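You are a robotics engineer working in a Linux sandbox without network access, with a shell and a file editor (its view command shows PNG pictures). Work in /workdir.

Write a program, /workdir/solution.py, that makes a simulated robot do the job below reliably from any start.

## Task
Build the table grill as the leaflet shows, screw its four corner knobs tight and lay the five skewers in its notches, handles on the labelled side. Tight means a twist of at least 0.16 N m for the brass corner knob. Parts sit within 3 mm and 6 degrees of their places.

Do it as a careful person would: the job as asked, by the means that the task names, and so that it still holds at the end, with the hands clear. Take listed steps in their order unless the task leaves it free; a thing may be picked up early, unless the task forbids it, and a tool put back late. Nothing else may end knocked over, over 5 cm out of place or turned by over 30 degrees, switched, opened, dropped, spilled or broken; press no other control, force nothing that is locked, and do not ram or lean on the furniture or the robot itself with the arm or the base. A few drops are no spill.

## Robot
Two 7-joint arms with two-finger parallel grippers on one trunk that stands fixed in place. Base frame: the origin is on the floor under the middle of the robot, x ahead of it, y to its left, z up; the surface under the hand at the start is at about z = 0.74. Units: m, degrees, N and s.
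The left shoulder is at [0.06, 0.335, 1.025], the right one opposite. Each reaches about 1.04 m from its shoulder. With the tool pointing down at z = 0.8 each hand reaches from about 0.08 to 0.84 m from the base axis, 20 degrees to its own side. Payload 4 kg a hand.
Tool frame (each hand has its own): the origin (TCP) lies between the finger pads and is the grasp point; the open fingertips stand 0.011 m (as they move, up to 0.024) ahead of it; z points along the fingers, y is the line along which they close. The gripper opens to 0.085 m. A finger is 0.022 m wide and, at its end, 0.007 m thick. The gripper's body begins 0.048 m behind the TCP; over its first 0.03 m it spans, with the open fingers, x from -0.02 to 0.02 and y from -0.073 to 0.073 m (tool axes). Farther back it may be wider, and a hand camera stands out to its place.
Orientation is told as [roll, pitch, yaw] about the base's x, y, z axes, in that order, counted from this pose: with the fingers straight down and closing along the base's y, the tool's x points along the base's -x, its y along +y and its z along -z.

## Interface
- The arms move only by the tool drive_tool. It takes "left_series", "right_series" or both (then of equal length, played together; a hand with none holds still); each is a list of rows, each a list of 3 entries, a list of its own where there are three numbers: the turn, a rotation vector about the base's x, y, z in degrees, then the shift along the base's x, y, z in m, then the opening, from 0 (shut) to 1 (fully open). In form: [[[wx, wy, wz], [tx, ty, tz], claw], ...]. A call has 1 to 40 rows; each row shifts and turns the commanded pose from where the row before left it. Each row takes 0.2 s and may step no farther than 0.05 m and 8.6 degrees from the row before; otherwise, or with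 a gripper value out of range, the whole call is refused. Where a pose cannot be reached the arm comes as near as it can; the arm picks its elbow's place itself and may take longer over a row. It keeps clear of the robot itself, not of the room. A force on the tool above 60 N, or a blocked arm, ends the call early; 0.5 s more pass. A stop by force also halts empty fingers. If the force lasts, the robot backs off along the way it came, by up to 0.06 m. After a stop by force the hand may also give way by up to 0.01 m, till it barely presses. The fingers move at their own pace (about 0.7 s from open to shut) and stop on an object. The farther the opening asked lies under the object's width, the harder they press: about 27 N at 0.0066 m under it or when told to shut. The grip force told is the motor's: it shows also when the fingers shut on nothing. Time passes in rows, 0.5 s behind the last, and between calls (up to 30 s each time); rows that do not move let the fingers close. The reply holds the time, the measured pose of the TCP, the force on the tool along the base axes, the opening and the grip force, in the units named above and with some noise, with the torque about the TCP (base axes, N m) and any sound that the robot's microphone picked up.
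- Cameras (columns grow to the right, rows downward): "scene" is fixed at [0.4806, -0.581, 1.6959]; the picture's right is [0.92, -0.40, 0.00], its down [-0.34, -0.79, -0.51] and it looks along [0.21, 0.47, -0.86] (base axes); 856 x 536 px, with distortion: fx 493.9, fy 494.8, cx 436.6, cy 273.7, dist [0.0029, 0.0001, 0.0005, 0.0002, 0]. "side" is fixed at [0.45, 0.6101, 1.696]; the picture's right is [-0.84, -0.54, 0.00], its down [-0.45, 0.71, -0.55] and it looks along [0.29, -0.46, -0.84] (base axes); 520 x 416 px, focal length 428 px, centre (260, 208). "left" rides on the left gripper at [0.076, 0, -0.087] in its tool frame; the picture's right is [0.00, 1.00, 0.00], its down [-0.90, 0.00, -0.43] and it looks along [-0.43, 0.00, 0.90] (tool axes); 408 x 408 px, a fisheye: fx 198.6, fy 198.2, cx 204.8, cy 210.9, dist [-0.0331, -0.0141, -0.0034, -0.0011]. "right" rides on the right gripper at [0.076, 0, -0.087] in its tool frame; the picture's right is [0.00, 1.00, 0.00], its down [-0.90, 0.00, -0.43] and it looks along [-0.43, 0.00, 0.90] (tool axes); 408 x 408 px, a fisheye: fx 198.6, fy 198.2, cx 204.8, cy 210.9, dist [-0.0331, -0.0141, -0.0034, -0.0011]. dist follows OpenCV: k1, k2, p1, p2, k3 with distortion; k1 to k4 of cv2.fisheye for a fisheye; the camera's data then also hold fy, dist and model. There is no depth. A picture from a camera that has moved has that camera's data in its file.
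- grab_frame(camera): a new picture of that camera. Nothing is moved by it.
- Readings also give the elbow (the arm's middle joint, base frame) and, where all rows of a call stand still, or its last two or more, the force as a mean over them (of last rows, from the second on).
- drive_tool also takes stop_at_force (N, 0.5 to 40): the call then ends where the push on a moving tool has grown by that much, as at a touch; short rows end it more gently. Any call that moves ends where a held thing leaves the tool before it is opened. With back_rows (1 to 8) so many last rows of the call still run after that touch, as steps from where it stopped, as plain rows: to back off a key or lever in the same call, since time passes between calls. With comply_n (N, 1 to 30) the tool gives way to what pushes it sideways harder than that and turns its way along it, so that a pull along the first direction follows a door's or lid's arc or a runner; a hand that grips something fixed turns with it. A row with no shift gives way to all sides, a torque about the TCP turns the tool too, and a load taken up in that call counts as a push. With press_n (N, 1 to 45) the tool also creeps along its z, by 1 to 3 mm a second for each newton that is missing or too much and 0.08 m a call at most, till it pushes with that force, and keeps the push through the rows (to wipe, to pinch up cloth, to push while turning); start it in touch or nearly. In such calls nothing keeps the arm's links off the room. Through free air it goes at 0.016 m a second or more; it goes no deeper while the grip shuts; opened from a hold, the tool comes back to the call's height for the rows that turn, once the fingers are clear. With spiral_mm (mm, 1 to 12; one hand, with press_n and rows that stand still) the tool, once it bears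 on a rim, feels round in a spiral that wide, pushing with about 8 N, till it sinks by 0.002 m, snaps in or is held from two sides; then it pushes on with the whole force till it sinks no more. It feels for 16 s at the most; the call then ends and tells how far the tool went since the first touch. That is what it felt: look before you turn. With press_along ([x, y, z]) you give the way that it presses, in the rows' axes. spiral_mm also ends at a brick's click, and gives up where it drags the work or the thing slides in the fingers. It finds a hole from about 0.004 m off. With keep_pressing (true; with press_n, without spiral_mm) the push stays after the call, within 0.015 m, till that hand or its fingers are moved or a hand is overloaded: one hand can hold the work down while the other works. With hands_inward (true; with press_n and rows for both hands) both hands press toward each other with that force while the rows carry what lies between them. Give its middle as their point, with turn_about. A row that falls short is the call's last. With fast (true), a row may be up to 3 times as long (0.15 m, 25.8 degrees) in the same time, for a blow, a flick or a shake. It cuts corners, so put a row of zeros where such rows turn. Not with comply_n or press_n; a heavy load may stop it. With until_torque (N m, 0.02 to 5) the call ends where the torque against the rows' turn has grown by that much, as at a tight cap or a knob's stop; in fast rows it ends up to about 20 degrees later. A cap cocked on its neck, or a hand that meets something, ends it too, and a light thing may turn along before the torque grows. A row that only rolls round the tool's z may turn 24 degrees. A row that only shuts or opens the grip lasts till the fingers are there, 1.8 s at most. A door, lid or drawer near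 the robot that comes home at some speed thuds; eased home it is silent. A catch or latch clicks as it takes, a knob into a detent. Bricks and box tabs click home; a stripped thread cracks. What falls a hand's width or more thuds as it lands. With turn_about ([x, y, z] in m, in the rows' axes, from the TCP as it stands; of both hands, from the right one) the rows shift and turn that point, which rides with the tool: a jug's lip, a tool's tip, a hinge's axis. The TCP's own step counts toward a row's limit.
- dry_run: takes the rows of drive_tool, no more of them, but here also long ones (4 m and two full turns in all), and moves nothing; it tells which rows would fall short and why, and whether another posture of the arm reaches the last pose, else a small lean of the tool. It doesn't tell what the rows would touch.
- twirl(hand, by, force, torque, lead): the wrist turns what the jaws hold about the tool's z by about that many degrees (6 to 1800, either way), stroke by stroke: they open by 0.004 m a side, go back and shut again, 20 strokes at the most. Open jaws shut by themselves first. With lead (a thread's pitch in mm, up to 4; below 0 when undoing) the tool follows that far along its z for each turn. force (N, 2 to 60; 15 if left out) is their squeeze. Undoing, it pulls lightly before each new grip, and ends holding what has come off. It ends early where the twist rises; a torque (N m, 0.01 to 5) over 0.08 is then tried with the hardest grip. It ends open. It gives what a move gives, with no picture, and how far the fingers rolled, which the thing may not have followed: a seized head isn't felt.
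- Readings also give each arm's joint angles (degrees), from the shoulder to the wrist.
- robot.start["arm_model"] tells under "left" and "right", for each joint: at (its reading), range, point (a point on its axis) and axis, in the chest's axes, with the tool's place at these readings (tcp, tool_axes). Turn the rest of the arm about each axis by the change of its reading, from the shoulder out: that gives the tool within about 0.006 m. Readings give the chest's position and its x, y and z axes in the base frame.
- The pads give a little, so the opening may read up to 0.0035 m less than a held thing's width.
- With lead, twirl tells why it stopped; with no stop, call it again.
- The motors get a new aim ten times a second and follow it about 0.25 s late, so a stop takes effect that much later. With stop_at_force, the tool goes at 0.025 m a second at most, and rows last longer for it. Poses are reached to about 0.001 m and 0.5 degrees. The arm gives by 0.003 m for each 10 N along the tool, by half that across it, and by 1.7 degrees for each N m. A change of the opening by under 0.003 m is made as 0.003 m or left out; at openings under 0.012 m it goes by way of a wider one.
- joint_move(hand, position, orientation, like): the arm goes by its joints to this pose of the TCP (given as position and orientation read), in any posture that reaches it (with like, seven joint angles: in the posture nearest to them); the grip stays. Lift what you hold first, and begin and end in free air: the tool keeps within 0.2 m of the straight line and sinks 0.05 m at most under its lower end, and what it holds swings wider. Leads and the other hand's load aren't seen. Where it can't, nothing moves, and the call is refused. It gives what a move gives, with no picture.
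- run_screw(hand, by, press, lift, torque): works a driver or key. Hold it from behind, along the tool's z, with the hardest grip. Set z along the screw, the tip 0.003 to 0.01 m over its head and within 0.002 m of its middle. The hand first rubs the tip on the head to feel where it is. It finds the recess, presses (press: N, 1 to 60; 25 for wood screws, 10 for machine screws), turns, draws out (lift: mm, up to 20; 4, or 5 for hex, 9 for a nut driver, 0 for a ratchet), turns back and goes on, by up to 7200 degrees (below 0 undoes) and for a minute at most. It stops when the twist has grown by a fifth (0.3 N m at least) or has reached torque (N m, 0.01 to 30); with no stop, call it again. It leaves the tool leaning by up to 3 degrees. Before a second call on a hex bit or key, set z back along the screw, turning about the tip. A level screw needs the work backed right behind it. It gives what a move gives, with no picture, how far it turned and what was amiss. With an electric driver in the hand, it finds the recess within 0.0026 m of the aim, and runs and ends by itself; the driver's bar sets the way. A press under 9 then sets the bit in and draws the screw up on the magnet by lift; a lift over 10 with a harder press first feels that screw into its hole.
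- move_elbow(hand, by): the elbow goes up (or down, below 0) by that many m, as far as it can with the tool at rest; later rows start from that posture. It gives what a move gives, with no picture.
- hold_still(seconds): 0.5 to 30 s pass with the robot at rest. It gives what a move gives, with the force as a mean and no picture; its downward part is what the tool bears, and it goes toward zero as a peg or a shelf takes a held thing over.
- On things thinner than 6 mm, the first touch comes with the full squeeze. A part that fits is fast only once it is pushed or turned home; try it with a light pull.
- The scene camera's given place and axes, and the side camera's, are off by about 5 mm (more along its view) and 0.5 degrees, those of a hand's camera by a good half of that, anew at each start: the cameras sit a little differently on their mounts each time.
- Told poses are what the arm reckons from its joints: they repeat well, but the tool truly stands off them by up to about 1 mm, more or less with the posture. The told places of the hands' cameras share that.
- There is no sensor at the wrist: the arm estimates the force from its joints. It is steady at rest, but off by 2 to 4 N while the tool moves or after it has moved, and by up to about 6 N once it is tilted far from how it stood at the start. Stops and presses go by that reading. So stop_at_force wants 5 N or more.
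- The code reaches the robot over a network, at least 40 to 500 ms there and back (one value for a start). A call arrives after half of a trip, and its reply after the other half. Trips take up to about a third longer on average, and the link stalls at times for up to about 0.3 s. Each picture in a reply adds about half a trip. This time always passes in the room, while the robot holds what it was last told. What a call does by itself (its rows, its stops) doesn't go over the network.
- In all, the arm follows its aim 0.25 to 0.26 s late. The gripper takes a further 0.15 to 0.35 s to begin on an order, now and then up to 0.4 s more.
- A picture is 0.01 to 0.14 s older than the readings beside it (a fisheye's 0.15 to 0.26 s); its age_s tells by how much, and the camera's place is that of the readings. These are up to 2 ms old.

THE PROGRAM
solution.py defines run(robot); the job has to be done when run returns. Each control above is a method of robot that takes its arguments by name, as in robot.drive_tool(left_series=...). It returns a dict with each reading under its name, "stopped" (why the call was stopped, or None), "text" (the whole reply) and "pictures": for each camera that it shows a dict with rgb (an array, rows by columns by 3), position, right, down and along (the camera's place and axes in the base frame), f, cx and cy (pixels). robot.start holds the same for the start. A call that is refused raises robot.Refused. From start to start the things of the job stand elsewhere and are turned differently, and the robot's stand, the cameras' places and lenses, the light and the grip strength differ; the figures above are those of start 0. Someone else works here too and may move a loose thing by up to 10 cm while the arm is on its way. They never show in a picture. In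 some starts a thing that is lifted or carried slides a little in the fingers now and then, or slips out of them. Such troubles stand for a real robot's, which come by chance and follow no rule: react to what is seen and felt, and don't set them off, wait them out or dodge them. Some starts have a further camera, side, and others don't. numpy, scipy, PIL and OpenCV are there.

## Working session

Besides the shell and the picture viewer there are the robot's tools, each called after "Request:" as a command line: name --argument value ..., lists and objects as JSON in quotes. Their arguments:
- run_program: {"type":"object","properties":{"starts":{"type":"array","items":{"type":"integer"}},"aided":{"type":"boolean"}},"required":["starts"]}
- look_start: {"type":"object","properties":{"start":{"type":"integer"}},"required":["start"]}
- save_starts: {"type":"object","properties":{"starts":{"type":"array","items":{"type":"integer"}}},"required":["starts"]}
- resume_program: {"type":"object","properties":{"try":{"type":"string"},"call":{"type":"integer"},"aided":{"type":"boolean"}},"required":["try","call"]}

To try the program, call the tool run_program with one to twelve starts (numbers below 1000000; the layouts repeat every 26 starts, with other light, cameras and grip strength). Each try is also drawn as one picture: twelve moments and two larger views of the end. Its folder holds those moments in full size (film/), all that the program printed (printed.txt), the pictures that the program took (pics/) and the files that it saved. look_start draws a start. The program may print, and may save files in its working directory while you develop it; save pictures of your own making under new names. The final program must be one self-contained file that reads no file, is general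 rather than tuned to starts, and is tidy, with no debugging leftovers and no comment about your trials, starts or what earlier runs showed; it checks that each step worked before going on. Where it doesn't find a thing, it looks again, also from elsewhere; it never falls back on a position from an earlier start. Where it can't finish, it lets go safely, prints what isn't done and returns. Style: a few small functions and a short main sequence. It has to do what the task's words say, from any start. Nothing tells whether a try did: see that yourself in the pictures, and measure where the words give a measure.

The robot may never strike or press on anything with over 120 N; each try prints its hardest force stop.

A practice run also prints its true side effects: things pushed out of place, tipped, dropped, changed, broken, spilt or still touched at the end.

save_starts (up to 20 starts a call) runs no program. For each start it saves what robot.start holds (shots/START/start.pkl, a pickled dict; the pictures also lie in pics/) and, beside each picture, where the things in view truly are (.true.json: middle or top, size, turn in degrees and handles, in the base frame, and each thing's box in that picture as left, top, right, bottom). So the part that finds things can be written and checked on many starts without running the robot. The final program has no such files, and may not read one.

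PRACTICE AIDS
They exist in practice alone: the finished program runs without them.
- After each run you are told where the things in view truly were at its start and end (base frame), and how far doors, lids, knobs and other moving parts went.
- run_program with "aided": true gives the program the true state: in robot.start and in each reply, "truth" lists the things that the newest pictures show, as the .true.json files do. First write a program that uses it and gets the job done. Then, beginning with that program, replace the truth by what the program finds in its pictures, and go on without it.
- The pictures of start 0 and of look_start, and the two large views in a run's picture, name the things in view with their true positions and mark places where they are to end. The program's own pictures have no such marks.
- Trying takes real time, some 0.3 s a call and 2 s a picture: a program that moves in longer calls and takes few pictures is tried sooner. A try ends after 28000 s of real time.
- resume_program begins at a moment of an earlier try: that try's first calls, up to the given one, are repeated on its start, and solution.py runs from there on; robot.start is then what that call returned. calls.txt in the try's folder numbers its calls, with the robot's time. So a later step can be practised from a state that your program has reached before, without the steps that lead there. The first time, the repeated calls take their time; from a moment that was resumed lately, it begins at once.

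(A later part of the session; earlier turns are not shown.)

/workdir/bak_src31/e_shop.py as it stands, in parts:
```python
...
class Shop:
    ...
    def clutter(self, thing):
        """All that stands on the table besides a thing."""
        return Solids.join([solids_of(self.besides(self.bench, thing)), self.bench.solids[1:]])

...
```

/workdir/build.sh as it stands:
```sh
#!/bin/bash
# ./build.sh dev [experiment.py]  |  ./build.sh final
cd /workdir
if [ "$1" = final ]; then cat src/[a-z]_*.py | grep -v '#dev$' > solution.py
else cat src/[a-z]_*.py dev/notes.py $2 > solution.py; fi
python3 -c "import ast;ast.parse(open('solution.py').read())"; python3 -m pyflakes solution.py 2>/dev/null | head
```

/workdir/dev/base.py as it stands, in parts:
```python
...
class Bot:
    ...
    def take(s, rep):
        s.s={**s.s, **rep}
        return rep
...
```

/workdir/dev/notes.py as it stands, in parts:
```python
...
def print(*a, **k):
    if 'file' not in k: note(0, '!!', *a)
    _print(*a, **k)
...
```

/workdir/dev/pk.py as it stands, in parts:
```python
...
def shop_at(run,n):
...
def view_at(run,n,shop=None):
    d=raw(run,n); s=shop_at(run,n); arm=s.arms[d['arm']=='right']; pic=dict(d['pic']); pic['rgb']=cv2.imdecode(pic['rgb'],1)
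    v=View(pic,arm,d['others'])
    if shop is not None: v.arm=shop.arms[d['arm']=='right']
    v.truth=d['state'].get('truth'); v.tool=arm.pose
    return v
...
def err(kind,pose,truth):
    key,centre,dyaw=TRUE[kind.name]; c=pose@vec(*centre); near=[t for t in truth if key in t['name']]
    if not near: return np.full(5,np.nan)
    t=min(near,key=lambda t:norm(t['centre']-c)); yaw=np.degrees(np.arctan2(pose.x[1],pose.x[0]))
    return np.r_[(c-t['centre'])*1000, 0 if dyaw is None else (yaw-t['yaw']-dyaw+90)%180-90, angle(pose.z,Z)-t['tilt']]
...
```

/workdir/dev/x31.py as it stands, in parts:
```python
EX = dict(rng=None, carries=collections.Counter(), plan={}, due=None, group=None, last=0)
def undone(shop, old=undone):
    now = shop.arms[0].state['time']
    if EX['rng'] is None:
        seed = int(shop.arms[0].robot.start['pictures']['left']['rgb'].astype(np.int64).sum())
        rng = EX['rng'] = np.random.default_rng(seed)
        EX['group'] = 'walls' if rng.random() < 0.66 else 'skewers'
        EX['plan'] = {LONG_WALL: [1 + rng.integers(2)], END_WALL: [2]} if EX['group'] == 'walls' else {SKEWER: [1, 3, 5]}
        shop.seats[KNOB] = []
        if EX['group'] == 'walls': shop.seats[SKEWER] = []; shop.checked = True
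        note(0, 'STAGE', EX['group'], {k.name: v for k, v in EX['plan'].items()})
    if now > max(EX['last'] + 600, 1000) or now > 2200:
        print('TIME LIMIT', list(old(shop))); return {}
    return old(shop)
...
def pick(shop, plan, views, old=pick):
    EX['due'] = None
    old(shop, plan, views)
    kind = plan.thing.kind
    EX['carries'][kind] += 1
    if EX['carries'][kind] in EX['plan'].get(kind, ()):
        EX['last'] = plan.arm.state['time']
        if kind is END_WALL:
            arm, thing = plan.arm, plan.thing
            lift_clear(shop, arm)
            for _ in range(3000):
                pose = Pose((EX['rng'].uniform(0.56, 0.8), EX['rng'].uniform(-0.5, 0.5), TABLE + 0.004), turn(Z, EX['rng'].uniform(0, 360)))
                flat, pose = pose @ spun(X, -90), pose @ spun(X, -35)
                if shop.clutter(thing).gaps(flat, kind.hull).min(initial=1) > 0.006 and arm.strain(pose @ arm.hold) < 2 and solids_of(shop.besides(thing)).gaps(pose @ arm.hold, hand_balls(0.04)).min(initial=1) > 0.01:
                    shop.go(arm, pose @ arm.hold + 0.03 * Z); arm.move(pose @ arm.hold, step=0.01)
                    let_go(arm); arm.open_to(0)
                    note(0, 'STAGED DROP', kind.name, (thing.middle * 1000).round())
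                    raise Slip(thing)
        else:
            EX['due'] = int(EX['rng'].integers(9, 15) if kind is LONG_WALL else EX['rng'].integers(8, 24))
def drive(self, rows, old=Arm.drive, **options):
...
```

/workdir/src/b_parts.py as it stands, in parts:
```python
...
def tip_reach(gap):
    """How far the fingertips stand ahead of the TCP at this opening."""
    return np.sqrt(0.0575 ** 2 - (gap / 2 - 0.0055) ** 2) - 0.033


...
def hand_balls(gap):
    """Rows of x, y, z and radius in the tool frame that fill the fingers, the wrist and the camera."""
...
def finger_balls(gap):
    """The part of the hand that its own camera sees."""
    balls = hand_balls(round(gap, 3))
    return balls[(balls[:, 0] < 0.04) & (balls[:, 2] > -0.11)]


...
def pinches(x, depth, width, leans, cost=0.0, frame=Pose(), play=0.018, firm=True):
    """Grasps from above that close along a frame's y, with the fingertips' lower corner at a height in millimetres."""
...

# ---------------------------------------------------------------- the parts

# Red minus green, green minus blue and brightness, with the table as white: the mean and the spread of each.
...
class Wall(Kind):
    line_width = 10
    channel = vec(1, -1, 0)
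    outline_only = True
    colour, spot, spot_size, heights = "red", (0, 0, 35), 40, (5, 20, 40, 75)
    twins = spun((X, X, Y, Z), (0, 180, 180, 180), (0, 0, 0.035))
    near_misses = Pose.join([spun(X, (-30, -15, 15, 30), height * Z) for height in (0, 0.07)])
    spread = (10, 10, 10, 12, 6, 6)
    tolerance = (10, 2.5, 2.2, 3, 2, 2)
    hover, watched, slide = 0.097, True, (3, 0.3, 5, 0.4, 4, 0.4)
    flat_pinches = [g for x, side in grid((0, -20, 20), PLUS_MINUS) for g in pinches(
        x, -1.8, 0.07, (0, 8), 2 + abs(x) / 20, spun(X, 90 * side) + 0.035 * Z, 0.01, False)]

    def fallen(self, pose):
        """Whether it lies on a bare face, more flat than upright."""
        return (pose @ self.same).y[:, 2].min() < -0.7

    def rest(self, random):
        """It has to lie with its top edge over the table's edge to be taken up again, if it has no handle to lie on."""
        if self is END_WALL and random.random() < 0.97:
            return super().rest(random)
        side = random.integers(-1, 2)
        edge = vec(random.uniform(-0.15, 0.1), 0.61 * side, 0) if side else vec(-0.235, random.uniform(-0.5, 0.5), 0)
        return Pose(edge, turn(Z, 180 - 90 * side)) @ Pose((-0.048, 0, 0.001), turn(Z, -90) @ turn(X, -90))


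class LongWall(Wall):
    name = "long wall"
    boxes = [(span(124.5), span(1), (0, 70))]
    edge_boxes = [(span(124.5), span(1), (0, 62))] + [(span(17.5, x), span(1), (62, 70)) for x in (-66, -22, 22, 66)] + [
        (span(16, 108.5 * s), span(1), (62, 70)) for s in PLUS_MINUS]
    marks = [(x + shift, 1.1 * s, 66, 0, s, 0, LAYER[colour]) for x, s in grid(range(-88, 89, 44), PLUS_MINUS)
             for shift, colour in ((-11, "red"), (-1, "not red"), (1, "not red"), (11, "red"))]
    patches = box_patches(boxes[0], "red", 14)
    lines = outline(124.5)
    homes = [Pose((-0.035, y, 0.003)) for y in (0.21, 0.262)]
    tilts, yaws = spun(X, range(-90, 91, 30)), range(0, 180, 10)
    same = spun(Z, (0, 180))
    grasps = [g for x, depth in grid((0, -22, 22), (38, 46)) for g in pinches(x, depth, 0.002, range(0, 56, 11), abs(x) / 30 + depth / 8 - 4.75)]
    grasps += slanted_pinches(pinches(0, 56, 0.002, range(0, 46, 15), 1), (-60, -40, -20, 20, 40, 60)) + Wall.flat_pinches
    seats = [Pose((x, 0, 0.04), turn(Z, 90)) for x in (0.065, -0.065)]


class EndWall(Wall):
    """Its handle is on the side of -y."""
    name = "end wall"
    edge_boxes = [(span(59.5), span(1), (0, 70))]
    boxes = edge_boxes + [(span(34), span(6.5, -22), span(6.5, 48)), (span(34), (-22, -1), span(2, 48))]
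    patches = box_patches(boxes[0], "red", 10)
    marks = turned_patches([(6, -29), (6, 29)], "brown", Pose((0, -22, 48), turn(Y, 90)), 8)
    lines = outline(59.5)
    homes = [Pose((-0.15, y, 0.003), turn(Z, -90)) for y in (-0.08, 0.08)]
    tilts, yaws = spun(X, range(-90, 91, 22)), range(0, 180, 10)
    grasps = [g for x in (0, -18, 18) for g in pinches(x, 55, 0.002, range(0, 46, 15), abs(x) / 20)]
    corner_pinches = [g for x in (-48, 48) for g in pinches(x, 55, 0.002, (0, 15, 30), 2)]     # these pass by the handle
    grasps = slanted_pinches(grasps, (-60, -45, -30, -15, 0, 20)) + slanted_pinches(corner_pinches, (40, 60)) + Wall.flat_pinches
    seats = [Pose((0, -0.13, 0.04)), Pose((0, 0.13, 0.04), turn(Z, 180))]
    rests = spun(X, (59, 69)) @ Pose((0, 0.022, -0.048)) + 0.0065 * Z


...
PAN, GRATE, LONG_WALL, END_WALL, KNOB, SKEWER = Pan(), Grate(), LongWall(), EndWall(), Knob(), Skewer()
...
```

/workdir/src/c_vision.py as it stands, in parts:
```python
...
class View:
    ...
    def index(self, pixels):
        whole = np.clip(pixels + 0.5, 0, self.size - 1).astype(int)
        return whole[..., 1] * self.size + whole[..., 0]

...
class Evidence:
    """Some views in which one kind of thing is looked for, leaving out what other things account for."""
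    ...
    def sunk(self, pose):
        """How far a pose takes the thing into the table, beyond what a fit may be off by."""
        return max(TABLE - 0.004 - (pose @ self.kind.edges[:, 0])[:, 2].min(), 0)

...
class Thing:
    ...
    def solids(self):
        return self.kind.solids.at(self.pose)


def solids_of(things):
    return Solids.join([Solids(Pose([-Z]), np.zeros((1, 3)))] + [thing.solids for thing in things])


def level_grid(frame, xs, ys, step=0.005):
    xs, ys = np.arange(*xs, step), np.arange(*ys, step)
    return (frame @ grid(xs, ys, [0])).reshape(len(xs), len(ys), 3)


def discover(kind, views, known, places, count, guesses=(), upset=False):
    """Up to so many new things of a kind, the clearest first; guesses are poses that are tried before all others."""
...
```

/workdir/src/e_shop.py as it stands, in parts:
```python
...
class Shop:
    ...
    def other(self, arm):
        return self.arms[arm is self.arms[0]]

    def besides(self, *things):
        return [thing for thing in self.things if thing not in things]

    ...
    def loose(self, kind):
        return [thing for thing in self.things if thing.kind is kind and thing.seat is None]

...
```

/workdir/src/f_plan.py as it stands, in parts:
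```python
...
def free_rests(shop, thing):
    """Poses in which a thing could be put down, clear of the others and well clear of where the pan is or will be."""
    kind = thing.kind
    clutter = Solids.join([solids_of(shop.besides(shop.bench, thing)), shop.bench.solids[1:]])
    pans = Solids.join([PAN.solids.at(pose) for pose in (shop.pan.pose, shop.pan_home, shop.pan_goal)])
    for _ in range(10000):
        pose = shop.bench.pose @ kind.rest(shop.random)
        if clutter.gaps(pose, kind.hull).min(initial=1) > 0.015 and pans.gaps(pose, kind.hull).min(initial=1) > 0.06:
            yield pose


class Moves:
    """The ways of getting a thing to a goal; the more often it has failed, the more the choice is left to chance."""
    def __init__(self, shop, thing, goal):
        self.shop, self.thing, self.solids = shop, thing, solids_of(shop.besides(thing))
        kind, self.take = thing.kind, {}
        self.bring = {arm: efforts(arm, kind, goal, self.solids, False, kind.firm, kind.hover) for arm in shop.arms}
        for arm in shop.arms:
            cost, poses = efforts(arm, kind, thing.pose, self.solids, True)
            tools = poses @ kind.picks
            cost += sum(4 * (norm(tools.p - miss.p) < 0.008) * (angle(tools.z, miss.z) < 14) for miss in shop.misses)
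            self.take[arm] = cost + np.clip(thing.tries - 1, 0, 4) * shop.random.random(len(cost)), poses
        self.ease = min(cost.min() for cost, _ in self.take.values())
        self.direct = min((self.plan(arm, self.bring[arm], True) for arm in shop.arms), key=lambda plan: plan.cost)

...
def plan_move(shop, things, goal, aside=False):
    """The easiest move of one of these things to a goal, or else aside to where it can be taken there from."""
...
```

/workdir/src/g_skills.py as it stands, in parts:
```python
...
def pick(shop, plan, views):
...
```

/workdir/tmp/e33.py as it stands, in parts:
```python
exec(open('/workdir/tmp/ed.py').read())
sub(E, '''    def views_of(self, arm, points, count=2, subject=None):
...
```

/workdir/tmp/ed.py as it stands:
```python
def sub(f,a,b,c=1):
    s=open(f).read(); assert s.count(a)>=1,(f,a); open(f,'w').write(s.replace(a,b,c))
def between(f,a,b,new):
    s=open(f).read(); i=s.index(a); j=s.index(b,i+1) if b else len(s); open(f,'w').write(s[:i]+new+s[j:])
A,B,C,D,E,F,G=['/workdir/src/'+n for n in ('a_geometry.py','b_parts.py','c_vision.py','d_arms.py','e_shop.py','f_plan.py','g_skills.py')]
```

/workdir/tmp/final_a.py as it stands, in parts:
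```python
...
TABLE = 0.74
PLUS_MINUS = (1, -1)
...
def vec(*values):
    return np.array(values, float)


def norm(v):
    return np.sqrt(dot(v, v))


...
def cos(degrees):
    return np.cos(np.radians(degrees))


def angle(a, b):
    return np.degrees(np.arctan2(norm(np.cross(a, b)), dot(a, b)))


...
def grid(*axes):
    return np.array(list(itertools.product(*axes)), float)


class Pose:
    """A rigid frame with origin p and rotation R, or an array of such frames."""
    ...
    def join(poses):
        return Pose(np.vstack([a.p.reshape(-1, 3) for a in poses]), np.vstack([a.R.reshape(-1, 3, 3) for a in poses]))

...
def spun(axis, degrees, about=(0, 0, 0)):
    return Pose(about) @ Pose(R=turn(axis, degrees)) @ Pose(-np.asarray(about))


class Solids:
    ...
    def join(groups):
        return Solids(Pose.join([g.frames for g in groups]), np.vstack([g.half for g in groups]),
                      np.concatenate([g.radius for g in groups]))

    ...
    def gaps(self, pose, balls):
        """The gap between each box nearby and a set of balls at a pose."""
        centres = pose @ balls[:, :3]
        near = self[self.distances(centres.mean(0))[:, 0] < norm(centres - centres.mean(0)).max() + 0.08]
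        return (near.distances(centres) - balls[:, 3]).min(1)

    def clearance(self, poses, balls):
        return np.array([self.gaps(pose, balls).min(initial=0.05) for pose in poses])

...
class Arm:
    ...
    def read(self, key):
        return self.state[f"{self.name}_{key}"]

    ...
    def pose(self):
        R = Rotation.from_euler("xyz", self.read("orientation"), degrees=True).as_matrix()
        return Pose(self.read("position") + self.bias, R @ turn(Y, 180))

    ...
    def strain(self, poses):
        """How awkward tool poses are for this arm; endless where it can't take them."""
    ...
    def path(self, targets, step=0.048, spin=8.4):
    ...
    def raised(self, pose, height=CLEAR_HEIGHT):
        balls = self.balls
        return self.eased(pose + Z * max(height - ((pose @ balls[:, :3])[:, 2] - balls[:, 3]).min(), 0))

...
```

```bash
cd /workdir && for s in 132 136; do grep -v "travel\|merits\|shut in\|long wall 0\.\|long wall 1\." runs/031_start$s/log.txt | cut -c1-170 | grep -A26 "STAGED" | head -28; echo; done
```

```text
 267 c115 p36 STAGED DROP long wall 1 [671. 147. 920.]
 269 c116 p36 !! While fitting long wall 1: the long wall has slipped from the hand.
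 282 c120 p39   found long wall [685. 176. 746.] err [ 17.5   5.8 -35.9] yaw -0.1 tilt 62.7/49.0
 282 c122 p39 !! While fitting long wall 1: there is no way to move the long wall.
 296 c125 p42   found long wall [680. 171. 740.] err [ 12.5   1.5 -41.5] yaw -0.1 tilt 50.1/49.0
 296 c127 p42 !! While fitting long wall 1: there is no way to move the long wall.
 310 c130 p45   found long wall [672. 179. 760.] err [  5.4   9.1 -22.4] yaw -0.1 tilt 86.4/49.0
 310 c132 p45 plan long wall left 16.6 False [672. 179. 760.] lean 90 slant 0 [519. 412. 741.]
 320 c134 p47   refined 1.06 1.17 long wall [680. 179. 743.] err [ 10.3 -19.4 -34.7] yaw 0.0 tilt 55.7/2.0
 320 c141 p47 !! While fitting long wall 1: there is no way to move the long wall.
 337 c145 p50   found long wall [674. 175. 746.] err [  7.4   5.3 -35.7] yaw -0.1 tilt 61.6/49.0
 337 c146 p50 plan long wall right 3.5 True [671. 198. 777.] lean 44 slant 0 
 353 c148 p52   refined 0.73 0.68 long wall [672. 199. 781.] err [1.6 0.7 3.1] yaw 0.1 tilt 1.6/2.0
 353 c148 p52 plan long wall right 3.5 True [672. 199. 781.] lean 44 slant 0 
 359 c150 p53   refined 0.69 0.71 long wall [671. 199. 781.] err [0.7 0.9 3.3] yaw 0.3 tilt 0.9/2.0
 366 c150 p53 !! While fitting long wall 1: the fingers met something on the way to the long wall.
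 369 c152 p53 plan long wall right 4.3 True [671. 199. 781.] lean 44 slant 0 
 376 c154 p55   refined 0.66 0.60 long wall [672. 198. 779.] err [ 1.8 -0.5  1.4] yaw 0.2 tilt 6.4/2.0
 376 c154 p55 plan long wall right 4.6 True [672. 198. 779.] lean 44 slant 0 
 383 c156 p56   refined 0.68 0.69 long wall [673. 199. 779.] err [3.2 1.3 1.4] yaw 0.2 tilt 4.5/2.0
 390 c156 p56 !! While fitting long wall 1: the fingers met something on the way to the long wall.
 393 c158 p56 plan long wall right 4.7 True [673. 199. 779.] lean 44 slant 0 
 401 c160 p58   refined 0.72 0.79 long wall [669. 187. 782.] err [ 1.1 16.6  0.1] yaw 0.2 tilt 25.6/49.0
 401 c160 p58 plan long wall right 5.6 True [669. 187. 782.] lean 45 slant 14 
 406 c162 p59   refined 0.81 0.81 long wall [669. 174. 785.] err [1.  4.2 3. ] yaw 0.1 tilt 50.5/49.0
 406 c162 p59 !! While fitting long wall 1: the long wall lies otherwise than it seemed.
 406 c164 p59 plan long wall right 6.6 True [669. 174. 785.] lean 45 slant 28 

 295 c116 p36 STAGED DROP long wall 2 [671. 196. 958.]
 296 c116 p36 !! While fitting long wall 1: the long wall has slipped from the hand.
 314 c121 p39   found long wall [671. 221. 782.] err [0.5 0.8 0.5] yaw -0.1 tilt 49.1/49.0
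 314 c131 p39 !! While fitting long wall 1: there is no way to move the long wall.
 338 c134 p42   found long wall [681. 227. 748.] err [  9.9   6.8 -33.6] yaw 0.0 tilt 69.3/49.0
 338 c134 p42 !! While fitting long wall 1: there is no way to move the long wall.
 352 c138 p45   found long wall [671. 220. 782.] err [0.4 0.3 0.1] yaw 0.0 tilt 48.7/49.0
 352 c146 p45 !! While fitting long wall 1: there is no way to move the long wall.
 376 c150 p48   found long wall [669. 227. 748.] err [ -1.6   6.5 -34. ] yaw 0.1 tilt 71.0/49.0
 376 c151 p48 plan long wall right 4.8 True [671. 247. 777.] lean 44 slant 0 
 392 c153 p50   refined 0.79 0.67 long wall [670. 250. 778.] err [0.4 1.9 0.1] yaw 0.1 tilt 2.2/2.0
 392 c153 p50 plan long wall right 4.8 True [670. 250. 778.] lean 44 slant 0 
 398 c153 p50   elbow right [0.1149, 0.078, 1.1111]
 401 c155 p51   refined 0.81 0.95 long wall [670. 250. 778.] err [ 0.4  2.  -0.3] yaw 0.1 tilt 2.2/2.0
 410 c155 p51 !! While fitting long wall 1: the fingers met something on the way to the long wall.
 413 c156 p51 plan long wall right 8.4 True [670. 250. 778.] lean 55 slant 0 
 420 c158 p53   refined 0.73 0.76 long wall [672. 222. 782.] err [ 0.3  1.5 -0.1] yaw -0.0 tilt 51.1/49.0
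 420 c159 p53 plan long wall left 11.9 True [672. 222. 782.] lean 55 slant 0 
 431 c159 p53   elbow left [0.284, 0.685, 1.055]
 435 c161 p54   refined 0.71 0.84 long wall [671. 237. 780.] err [-0.5 16.9 -1.9] yaw 0.1 tilt 20.8/49.0
 435 c161 p54 !! While fitting long wall 1: the long wall lies otherwise than it seemed.
 441 c162 p54 plan long wall left 12.2 True [671. 237. 780.] lean 55 slant 0 
 449 c163 p55 unwind left [ -8.5  38.3  10.8  69.2 142.1 -79.3 -94.2] [-11.8  31.6   5.4  74.6  71.   -4.6 -47.1] 0.05
 469 c164 p56   refined 0.79 0.77 long wall [670. 248. 778.] err [ 0.  -0.2 -0.3] yaw 0.1 tilt 2.2/2.0
 469 c165 p56 plan long wall right 9.1 True [670. 248. 778.] lean 55 slant 0 
 480 c167 p57   refined 0.78 0.80 long wall [670. 248. 778.] err [-0.  -0.2 -0.3] yaw 0.1 tilt 2.2/2.0
 490 c167 p57 !! While fitting long wall 1: the fingers met something on the way to the long wall.
```

```bash
cd /workdir && cat > tmp/e34.py <<'EOF'
exec(open('/workdir/tmp/ed.py').read())
sub(B, '''# ---------------------------------------------------------------- the parts
''', '''def flat_pinches(xs, slants):
    """Grasps across a fallen wall, from edge to edge; at a slant, one finger reaches down past an edge that is raised."""
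    grasps = []
    for x, side, slant in grid(xs, PLUS_MINUS, slants):
        swing, cost = spun(X, slant, 0.07 * Z * (slant * side > 0)), 2 + abs(x) / 30 + abs(slant) / 15
        flat = pinches(x, -1.8, 0.07, (0, 8), cost, spun(X, 90 * side) + 0.035 * Z, 0.01, False)
        grasps += [grasp._replace(pick=swing @ grasp.hold, width=0.07 * cos(slant)) for grasp in flat]
    return grasps


# ---------------------------------------------------------------- the parts
''')
sub(B, '''    flat_pinches = [g for x, side in grid((0, -20, 20), PLUS_MINUS) for g in pinches(
        x, -1.8, 0.07, (0, 8), 2 + abs(x) / 20, spun(X, 90 * side) + 0.035 * Z, 0.01, False)]
''', '')
sub(B, '''(-60, -40, -20, 20, 40, 60)) + Wall.flat_pinches
''', '''(-60, -40, -20, 20, 40, 60))
    grasps += [g for x in (-22, 22) for g in pinches(x, 63.5, 0.002, range(0, 46, 15), 8)]     # for one that the other leans on
    grasps += flat_pinches((0, -25, 25, -50, 50), [0]) + flat_pinches((-82, 82), (-20, -10, 10, 20))
''')
sub(B, "(40, 60)) + Wall.flat_pinches", "(40, 60))\n    grasps += flat_pinches((0, -20, 20), [0])")
sub(F, '''        kind, self.take = thing.kind, {}
''', '''        kind, self.take = thing.kind, {}
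        rivals = solids_of([other for other in shop.loose(kind) if other is not thing])
''')
sub(F, '''            cost += sum(4 * (norm(tools.p - miss.p)''', '''            cost[rivals.clearance(tools, finger_balls(0)) < 0] = np.inf     # these would pinch two at once
            cost += sum(4 * (norm(tools.p - miss.p)''')
EOF
python3 tmp/e34.py; cat > tmp/w10.py <<'EOF'
import sys,re; sys.path.insert(0,'/workdir/dev')
from pk import *
import pk
old = Evidence.credit
def credit2(self, pose): return old(self, pose) - 30 * self.sunk(pose)
def scene(run, n):
    shop=shop_at(run,n); shop.pan_home=shop.pan_goal=shop.pan.pose; shop.started=True
    views=[view_at(run,m,shop) for m in (n-2,n-1,n)]
    tr=[t for t in views[-1].truth if 'notched' in t['name'] and t['tilt']>10][0]
    found = discover(LONG_WALL, views, shop.things, level_grid(Pose((*tr['centre'][:2],TABLE)), (-0.15, 0.15), (-0.15, 0.15), 0.004), 1, (), True)
    shop.things += found
    return shop, found, views
print(len(LONG_WALL.grasps), len(END_WALL.grasps))
for run,n in (('031_start131',38),('031_start134',39),('031_start132',39),('031_start132',42),('031_start132',45),('031_start132',50),('031_start136',39),('031_start136',42),('031_start136',45),('031_start136',48)):
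    for fn in (old, credit2):
        Evidence.credit = fn
        shop,found,views=scene(run,n)
        print(run,n,fn.__name__,[err(LONG_WALL,t.pose,views[-1].truth) for t in found])
    if not found: continue
    pk.DEBUG=1
    for wall in shop.loose(LONG_WALL):
        wall.tries=1; t0=time.time()
        try: p=plan_move(shop,[wall],shop.pan.pose@LONG_WALL.seats[0]); print('      x', (p.grasp.hold@(0.02*Z)*1000).round(), '%.1f s'%(time.time()-t0))
        except Trouble as e: print('     ',(wall.middle*1000).round(),e)
    pk.DEBUG=0
EOF
python3 tmp/w10.py
```

```text
378 328
031_start131 38 credit [array([ 0.7, -0.5,  0.5, -0.4,  0.5])]
031_start131 38 credit2 [array([ 0.7, -0.5,  0.5, -0.4,  0.5])]
    plan long wall right 4.7 True [671. 247. 778.] lean 44 slant 0 
      x [21.  0. 49.] 0.1 s
    plan long wall left 35.1 False [666. 154. 754.] lean 90 slant 10 [518.  87. 741.]
      x [-83.  -4.  35.] 7.1 s
031_start134 39 credit [array([-0.3, -0.1, -0.1, -0.2,  1.2])]
031_start134 39 credit2 [array([-0.3, -0.1, -0.1, -0.2,  1.2])]
    plan long wall left 7.4 True [670. 297. 777.] lean 44 slant 0 
      x [ 1.  0. 49.] 0.5 s
    plan long wall left 37.8 False [663. 209. 753.] lean 90 slant 20 [518. 341. 741.]
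      x [-83.  -4.  35.] 6.0 s
031_start132 39 credit [array([ 1.4,  1.9,  0.9, -0.1,  1.5])]
031_start132 39 credit2 [array([ 1.4,  1.9,  0.9, -0.1,  1.5])]
      [671. 198. 777.] there is no way to move the long wall
    plan long wall right 17.1 False [668. 172. 783.] lean 90 slant 20 [ 558. -627.  741.]
      x [-82.   5.  35.] 1.1 s
031_start132 42 credit [array([ 1.4,  0.5,  0.4, -0.1, -0.7])]
031_start132 42 credit2 [array([ 1.4,  0.5,  0.4, -0.1, -0.7])]
      [671. 198. 777.] there is no way to move the long wall
    plan long wall right 7.9 True [668. 170. 782.] lean 45 slant 41 
      x [ 1.  0. 67.] 0.8 s
031_start132 45 credit [array([ -0.5,   9.2, -20.7,  -0.1,  33.3])]
031_start132 45 credit2 [array([ -0.5,   9.2, -20.7,  -0.1,  33.3])]
    plan long wall right 3.5 True [671. 198. 777.] lean 44 slant 0 
      x [ 1.  0. 49.] 0.2 s
      [666. 179. 761.] there is no way to move the long wall
031_start132 50 credit [array([ 11.5,   8.4, -13.2,  -0.1,  28.4])]
031_start132 50 credit2 [array([ 11.5,   8.4, -13.2,  -0.1,  28.4])]
    plan long wall right 4.5 True [671. 198. 777.] lean 44 slant 0 
      x [ 1.  0. 49.] 0.2 s
    plan long wall right 17.8 False [679. 178. 769.] lean 90 slant 10 [ 563. -627.  741.]
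      x [-82.   5.  35.] 1.4 s
031_start136 39 credit [array([ 0.4,  0.9,  0.7, -0. ,  0.2])]
031_start136 39 credit2 [array([ 0.4,  0.9,  0.7, -0. ,  0.2])]
      [671. 247. 777.] there is no way to move the long wall
    plan long wall left 35.1 False [671. 221. 783.] lean 90 slant 20 [556. 547. 741.]
      x [-83.   4.  35.] 7.5 s
031_start136 42 credit [array([ -8.8,   6.9, -34.1,   0. ,  21.2])]
031_start136 42 credit2 [array([0.9, 0.9, 0.3, 0. , 0.1])]
      [671. 247. 777.] there is no way to move the long wall
    plan long wall left 35.2 False [672. 221. 782.] lean 90 slant 20 [556. 547. 741.]
      x [-83.   4.  35.] 6.9 s
031_start136 45 credit [array([ 0.3,  0.4,  0.3,  0. , -0.4])]
031_start136 45 credit2 [array([ 0.3,  0.4,  0.3,  0. , -0.4])]
      [671. 247. 777.] there is no way to move the long wall
    plan long wall left 35.4 False [671. 220. 782.] lean 90 slant 20 [556. 547. 741.]
      x [-83.   4.  35.] 9.8 s
031_start136 48 credit [array([ -1.1,   6.7, -20.4,  -0. ,  29.6])]
031_start136 48 credit2 [array([ -1.1,   6.7, -20.4,  -0. ,  29.6])]
    plan long wall right 4.9 True [671. 247. 777.] lean 44 slant 0 
      x [-21.   0.  49.] 0.1 s
      [670. 227. 762.] there is no way to move the long wall
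```

```bash
cd /workdir && cat > tmp/e35.py <<'EOF'
exec(open('/workdir/tmp/ed.py').read())
sub(B, "pinches(x, 63.5, 0.002", "pinches(x, 65, 0.002")
sub(F, '''            cost[rivals.clearance(tools, finger_balls(0)) < 0] = np.inf     # these would pinch two at once
''', '''            for g in np.flatnonzero(np.isfinite(cost)):
                if rivals.clearance([tools[g]], finger_balls(kind.grasps[g].width)) < 0:     # it would pinch two at once
                    cost[g] = np.inf
''')
EOF
python3 tmp/e35.py; sed -i 's/for fn in (old, credit2)/for fn in (old,)/' tmp/w10.py; python3 tmp/w10.py
python3 - <<'EOF'
s=open('/workdir/dev/x31.py').read()
s=s.replace("EX['group'] = 'walls' if rng.random() < 0.66 else 'skewers'","EX['late'] = rng.random() >= 0.66; EX['group'] = 'walls'")
s=s.replace("shop.clutter(thing)","Solids.join([solids_of(shop.besides(shop.bench, thing)), shop.bench.solids[1:]])")
s=s.replace("EX['rng'].integers(9, 15) if kind","EX['rng'].integers(*((16, 32) if EX['late'] else (9, 15))) if kind")
open('/workdir/dev/x32.py','w').write(s)
EOF
```

```text
378 328
031_start131 38 credit [array([ 0.7, -0.5,  0.5, -0.4,  0.5])]
    plan long wall right 4.7 True [671. 247. 778.] lean 44 slant 0 
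      x [21.  0. 49.] 0.1 s
    plan long wall left 35.1 False [666. 154. 754.] lean 90 slant 10 [518.  87. 741.]
      x [-83.  -4.  35.] 6.5 s
031_start134 39 credit [array([-0.3, -0.1, -0.1, -0.2,  1.2])]
    plan long wall left 7.4 True [670. 297. 777.] lean 44 slant 0 
      x [ 1.  0. 49.] 0.5 s
    plan long wall left 37.8 False [663. 209. 753.] lean 90 slant 20 [518. 341. 741.]
      x [-83.  -4.  35.] 6.2 s
031_start132 39 credit [array([ 1.4,  1.9,  0.9, -0.1,  1.5])]
      [671. 198. 777.] there is no way to move the long wall
    plan long wall right 17.1 False [668. 172. 783.] lean 90 slant 20 [ 558. -627.  741.]
      x [-82.   5.  35.] 0.9 s
031_start132 42 credit [array([ 1.4,  0.5,  0.4, -0.1, -0.7])]
      [671. 198. 777.] there is no way to move the long wall
    plan long wall right 7.9 True [668. 170. 782.] lean 45 slant 41 
      x [ 1.  0. 67.] 0.8 s
031_start132 45 credit [array([ -0.5,   9.2, -20.7,  -0.1,  33.3])]
    plan long wall right 3.5 True [671. 198. 777.] lean 44 slant 0 
      x [ 1.  0. 49.] 0.1 s
    plan long wall right 15.0 False [666. 179. 761.] lean 90 slant 10 [ 684. -627.  741.]
      x [-81.  -4.  35.] 1.0 s
031_start132 50 credit [array([ 11.5,   8.4, -13.2,  -0.1,  28.4])]
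    plan long wall right 4.5 True [671. 198. 777.] lean 44 slant 0 
      x [ 1.  0. 49.] 0.1 s
    plan long wall right 15.1 False [679. 178. 769.] lean 90 slant 0 [ 563. -627.  741.]
      x [-24.   4.  35.] 1.4 s
031_start136 39 credit [array([ 0.4,  0.9,  0.7, -0. ,  0.2])]
      [671. 247. 777.] there is no way to move the long wall
    plan long wall left 35.5 False [671. 221. 783.] lean 90 slant 20 [566. 547. 741.]
      x [-82.   5.  35.] 7.5 s
031_start136 42 credit [array([ -8.8,   6.9, -34.1,   0. ,  21.2])]
    plan long wall right 4.8 True [671. 247. 777.] lean 44 slant 0 
      x [21.  0. 49.] 0.1 s
      [662. 227. 748.] there is no way to move the long wall
031_start136 45 credit [array([ 0.3,  0.4,  0.3,  0. , -0.4])]
      [671. 247. 777.] there is no way to move the long wall
      [671. 220. 782.] there is no way to move the long wall
031_start136 48 credit [array([ -1.1,   6.7, -20.4,  -0. ,  29.6])]
    plan long wall right 4.9 True [671. 247. 777.] lean 44 slant 0 
      x [-21.   0.  49.] 0.1 s
    plan long wall left 33.7 False [670. 227. 762.] lean 90 slant 10 [555. 547. 741.]
      x [-83.   4.  35.] 9.2 s
```

```bash
cd /workdir && cat > tmp/w11.py <<'EOF'
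exec(open('/workdir/tmp/w10.py').read().split('print(len(LONG')[0])
shop,found,views=scene('031_start132',39)
wall=found[0]; other=[t for t in shop.loose(LONG_WALL) if t is not wall][0]
for t in (wall,other): print(t.pose@vec(0,0,0)*1000, t.pose@vec(0,0,0.07)*1000, t.pose@vec(0.1245,0,0.07)*1000)
wall.tries=1
p=plan_move(shop,[wall],shop.pan.pose@LONG_WALL.seats[0]); tool=p.start@p.grasp.pick
print(tool.p*1000, tool.z.round(2), tool.y.round(2), p.grasp.width, p.grasp.opening)
for w in (p.grasp.opening,p.grasp.width):
    b=hand_balls(w); print([ (tool@vec(0,s*w/2,tip_reach(w))*1000).round(1) for s in (1,-1)], other.solids.gaps(tool,b)*1000)
for g in LONG_WALL.grasps:
    if g.cost>=8 and g.firm:
        tool=other.pose@g.pick; print(round(angle(g.pick.z,-Z)), wall.solids.gaps(tool,hand_balls(g.opening))*1000, wall.solids.gaps(tool,hand_balls(g.width))*1000, [float(a.strain(tool).round(1)) for a in shop.arms])
EOF
python3 tmp/w11.py | head -24
```

```text
[668.4 144.9 760.6] [668.4 198.9 805.1] [543.9 199.2 804.9]
[671.6 197.7 742.4] [671.1 198.3 812.4] [795.6 198.3 813.4]
[586.4 173.2 785.9] [ 0.   0.3 -0.9] [0.  0.9 0.3] 0.0657784834550136 0.08
[array([586.5, 215.3, 787. ]), array([586.4, 139.9, 760.3])] [6.7]
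[array([586.5, 210.1, 780.3]), array([586.4, 148.1, 758.3])] [0.9]
0 [9.1] [3.3] [inf, inf]
0 [9.1] [3.3] [0.0, inf]
15 [9.7] [3.9] [inf, inf]
15 [9.7] [3.9] [0.2, inf]
15 [9.8] [3.9] [inf, inf]
15 [9.8] [3.9] [0.3, inf]
30 [10.] [4.2] [inf, inf]
30 [10.] [4.2] [inf, 0.1]
30 [10.1] [4.3] [inf, inf]
30 [10.1] [4.3] [inf, inf]
45 [10.1] [4.3] [inf, inf]
45 [10.1] [4.3] [3.3, 0.0]
45 [10.2] [4.4] [inf, inf]
45 [10.2] [4.4] [inf, inf]
0 [9.3] [3.5] [inf, inf]
0 [9.3] [3.5] [0.0, inf]
15 [9.9] [4.1] [inf, inf]
15 [9.9] [4.1] [0.1, inf]
15 [9.9] [4.2] [inf, inf]
```

```bash
cd /workdir && cat > tmp/w11.py <<'EOF'
exec(open('/workdir/tmp/w10.py').read().split('print(len(LONG')[0])
shop,found,views=scene('031_start132',39)
wall=found[0]; other=[t for t in shop.loose(LONG_WALL) if t is not wall][0]
m=Moves(shop,other,shop.pan.pose@LONG_WALL.seats[0])
sel=np.array([g.cost>=8 and g.firm for g in LONG_WALL.grasps])
for arm in shop.arms:
    print(arm.name, m.take[arm][0][sel], m.bring[arm][0][sel], sep='\n')
print(m.direct.cost, m.ease)
print([(t.kind.name,t.seat) for t in shop.things])
EOF
python3 tmp/w11.py | head -24
```

```text
left
[4.2 4.2 inf 4.4 4.3 4.8 inf inf 5.9 inf inf 8.4 8.6 inf 4.2 4.2 4.8 4.3 4.4 inf inf 5.9 inf inf inf 8.6 8.4 inf]
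[inf inf inf inf inf inf inf inf inf inf inf inf inf inf inf inf inf inf inf inf inf inf inf inf inf inf inf inf]
right
[inf inf inf inf inf inf inf 4.6 5.4 inf inf 5.  5.  inf inf inf inf inf inf inf inf 5.4 4.6 inf inf 5.  5.  inf]
[inf inf inf inf inf inf inf inf inf inf inf inf inf inf inf inf inf inf inf inf inf inf inf inf inf inf inf inf]
inf 4.201588284187432
[('pan', None), ('bench', None), ('leaflet', None), ('grate', True), ('grate', True), ('long wall', None), ('end wall', None), ('end wall', None), ('knob', None), ('knob', None), ('knob', None), ('knob', None), ('skewer', None), ('skewer', None), ('skewer', None), ('skewer', None), ('skewer', None), ('long wall', None)]
```

```bash
cd /workdir && cp bak_src31/f_plan.py tmp/f31.py && cat > tmp/e36.py <<'EOF'
exec(open('/workdir/tmp/ed.py').read())
def cut(f, a, b):
    s = open(f).read(); i = s.index(a); j = s.index(b, i); open(f, 'w').write(s[:i] + s[j:])
cut(B, "    grasps += [g for x in (-22, 22) for g in pinches(x, 65", "    grasps += flat_pinches((0, -25")
cut(F, "        rivals = solids_of(", "        self.bring = ")
cut(F, "            for g in np.flatnonzero(", "            cost += sum(4 * (norm")
EOF
python3 tmp/e36.py; diff -r bak_src30 src | grep '^[<>]' | cut -c1-170; ./build.sh dev && python3 dev/fake.py 0,22 | tail -3; ./build.sh dev dev/x32.py; cp -r src bak_src32
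```

```text
> def flat_pinches(xs, slants):
>     """Grasps across a fallen wall, from edge to edge; at a slant, one finger reaches down past an edge that is raised."""
>     grasps = []
>     for x, side, slant in grid(xs, PLUS_MINUS, slants):
>         swing, cost = spun(X, slant, 0.07 * Z * (slant * side > 0)), 2 + abs(x) / 30 + abs(slant) / 15
>         flat = pinches(x, -1.8, 0.07, (0, 8), cost, spun(X, 90 * side) + 0.035 * Z, 0.01, False)
>         grasps += [grasp._replace(pick=swing @ grasp.hold, width=0.07 * cos(slant)) for grasp in flat]
>     return grasps
> 
> 
>     def fallen(self, pose):
>         return False
> 
<     flat_pinches = [g for x, side in grid((0, -20, 20), PLUS_MINUS) for g in pinches(
<         x, -1.8, 0.07, (0, 8), 2 + abs(x) / 20, spun(X, 90 * side) + 0.035 * Z, 0.01, False)]
> 
>     def fallen(self, pose):
>         """Whether it lies on a bare face, more flat than upright."""
>         return (pose @ self.same).y[:, 2].min() < -0.7
<     grasps += slanted_pinches(pinches(0, 56, 0.002, range(0, 46, 15), 1), (-60, -40, -20, 20, 40, 60)) + Wall.flat_pinches
>     grasps += slanted_pinches(pinches(0, 56, 0.002, range(0, 46, 15), 1), (-60, -40, -20, 20, 40, 60))
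>     grasps += flat_pinches((0, -25, 25, -50, 50), [0]) + flat_pinches((-82, 82), (-20, -10, 10, 20))
<     grasps = slanted_pinches(grasps, (-60, -45, -30, -15, 0, 20, 40, 60)) + Wall.flat_pinches
>     corner_pinches = [g for x in (-48, 48) for g in pinches(x, 55, 0.002, (0, 15, 30), 2)]     # these pass by the handle
>     grasps = slanted_pinches(grasps, (-60, -45, -30, -15, 0, 20)) + slanted_pinches(corner_pinches, (40, 60))
>     grasps += flat_pinches((0, -20, 20), [0])
<     colour, spot, spot_size, heights = "handle", (-95, 0, 0), 14, (7, 20, 50, 100)
>     colour, spot, spot_size, heights = "handle", (-95, 0, 0), 14, (7, 20, 50, 100, 113)
>     def sunk(self, pose):
>         """How far a pose takes the thing into the table, beyond what a fit may be off by."""
>         return max(TABLE - 0.004 - (pose @ self.kind.edges[:, 0])[:, 2].min(), 0)
> 
<         merits = [self.merit(fit) - handicap for fit, (_, handicap) in zip(fits, seeds)]
>         merits = [self.merit(fit) - 30 * self.sunk(fit) - handicap for fit, (_, handicap) in zip(fits, seeds)]
<     def views_of(self, arm, points, count=2, subject=None):
>     def views_of(self, arm, points, count=2, subject=None, taste=0):
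<             taste = sum(3 * np.exp(-(angle(SIGHTS, points.mean(0) - view.camera.p) / 45) ** 2) for view in views)
<             self.go_to_see(arm, points, taste, subject)
>             alike = sum(3 * np.exp(-(angle(SIGHTS, points.mean(0) - view.camera.p) / 45) ** 2) for view in views)
>             self.go_to_see(arm, points, taste + alike, subject)
>         """Pictures of a place on the table, from high enough to pass over whatever may lie there."""
<         return self.views_of(arm, centre + grid((-0.04, 0.04), (-0.04, 0.04), [0.05]), count)
>         return self.views_of(arm, centre + grid((-0.04, 0.04), (-0.04, 0.04), [0.05]), count, taste=6 * (VANTAGES.p[:, 2] < 0.08))
>         useful = {arm: np.where(fewest(cost, 24), cost, np.inf) for arm, (cost, _) in self.bring.items()}
>         if kind.fallen(self.thing.pose):     # any hold on its top edge is a step ahead
>             useful = {arm: np.where(kind.firm, np.minimum(cost, HOPELESS - EASY), np.inf) for arm, (cost, _) in self.bring.items()}
<             onward = min((efforts(arm, kind, rest, self.solids, True, fewest(cost, 24))[0] + cost).min() for arm, (cost, _) in self.bring.items())
>             onward = min((efforts(arm, kind, rest, self.solids, True, cost < np.inf)[0] + cost).min() for arm, cost in useful.items())
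<     carry(shop, in_seat or loose, seat)
>     astray = [thing for thing in loose if 0 < thing.tries < 4]     # these may lie on the others
>     carry(shop, in_seat or astray or loose, seat)
> def back_off(shop, arm):
>     """Opens and draws back a hand without a load, if it is close by something or shut on it."""
>     if shop.obstacles(arm).gaps(arm.pose, arm.balls).min(initial=1) < 0.02 or arm.gap > 0.001 and arm.opening == 0:
>         arm.open_to(min(max(arm.opening, arm.gap + RELEASE * (arm.gap > 0.001)), OPEN))
>         arm.move(arm.pose.back(0.04), step=0.015)
> 
> 
<         if arm.load is not None:
>         if arm.load is None:
>             back_off(shop, arm)
>         else:
<         elif shop.obstacles(arm).gaps(arm.pose, arm.balls).min(initial=1) < 0.02 or arm.gap > 0.001 and arm.opening == 0:
<             arm.open_to(min(max(arm.opening, arm.gap + RELEASE * (arm.gap > 0.001)), OPEN))
<             arm.move(arm.pose.back(0.04), step=0.015)
<     """Puts back what is still held and takes the hands away."""
>     """Puts back what is still held, or else lowers it onto what lies below, and takes the hands away."""
>         with contextlib.suppress(Trouble):
>             if arm.load is not None:
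>                 arm.move(arm.pose + (TABLE - arm.pose.p[2]) * Z, step=0.005, stop_at_force=6)
>                 let_go(arm)
>             back_off(shop, arm)
>         with contextlib.suppress(Trouble):
0 ok t1337 c49 relays 0 slides 0 maxcost 7.5
22 ok t1434 c81 relays 3 slides 0 maxcost 7.6
```

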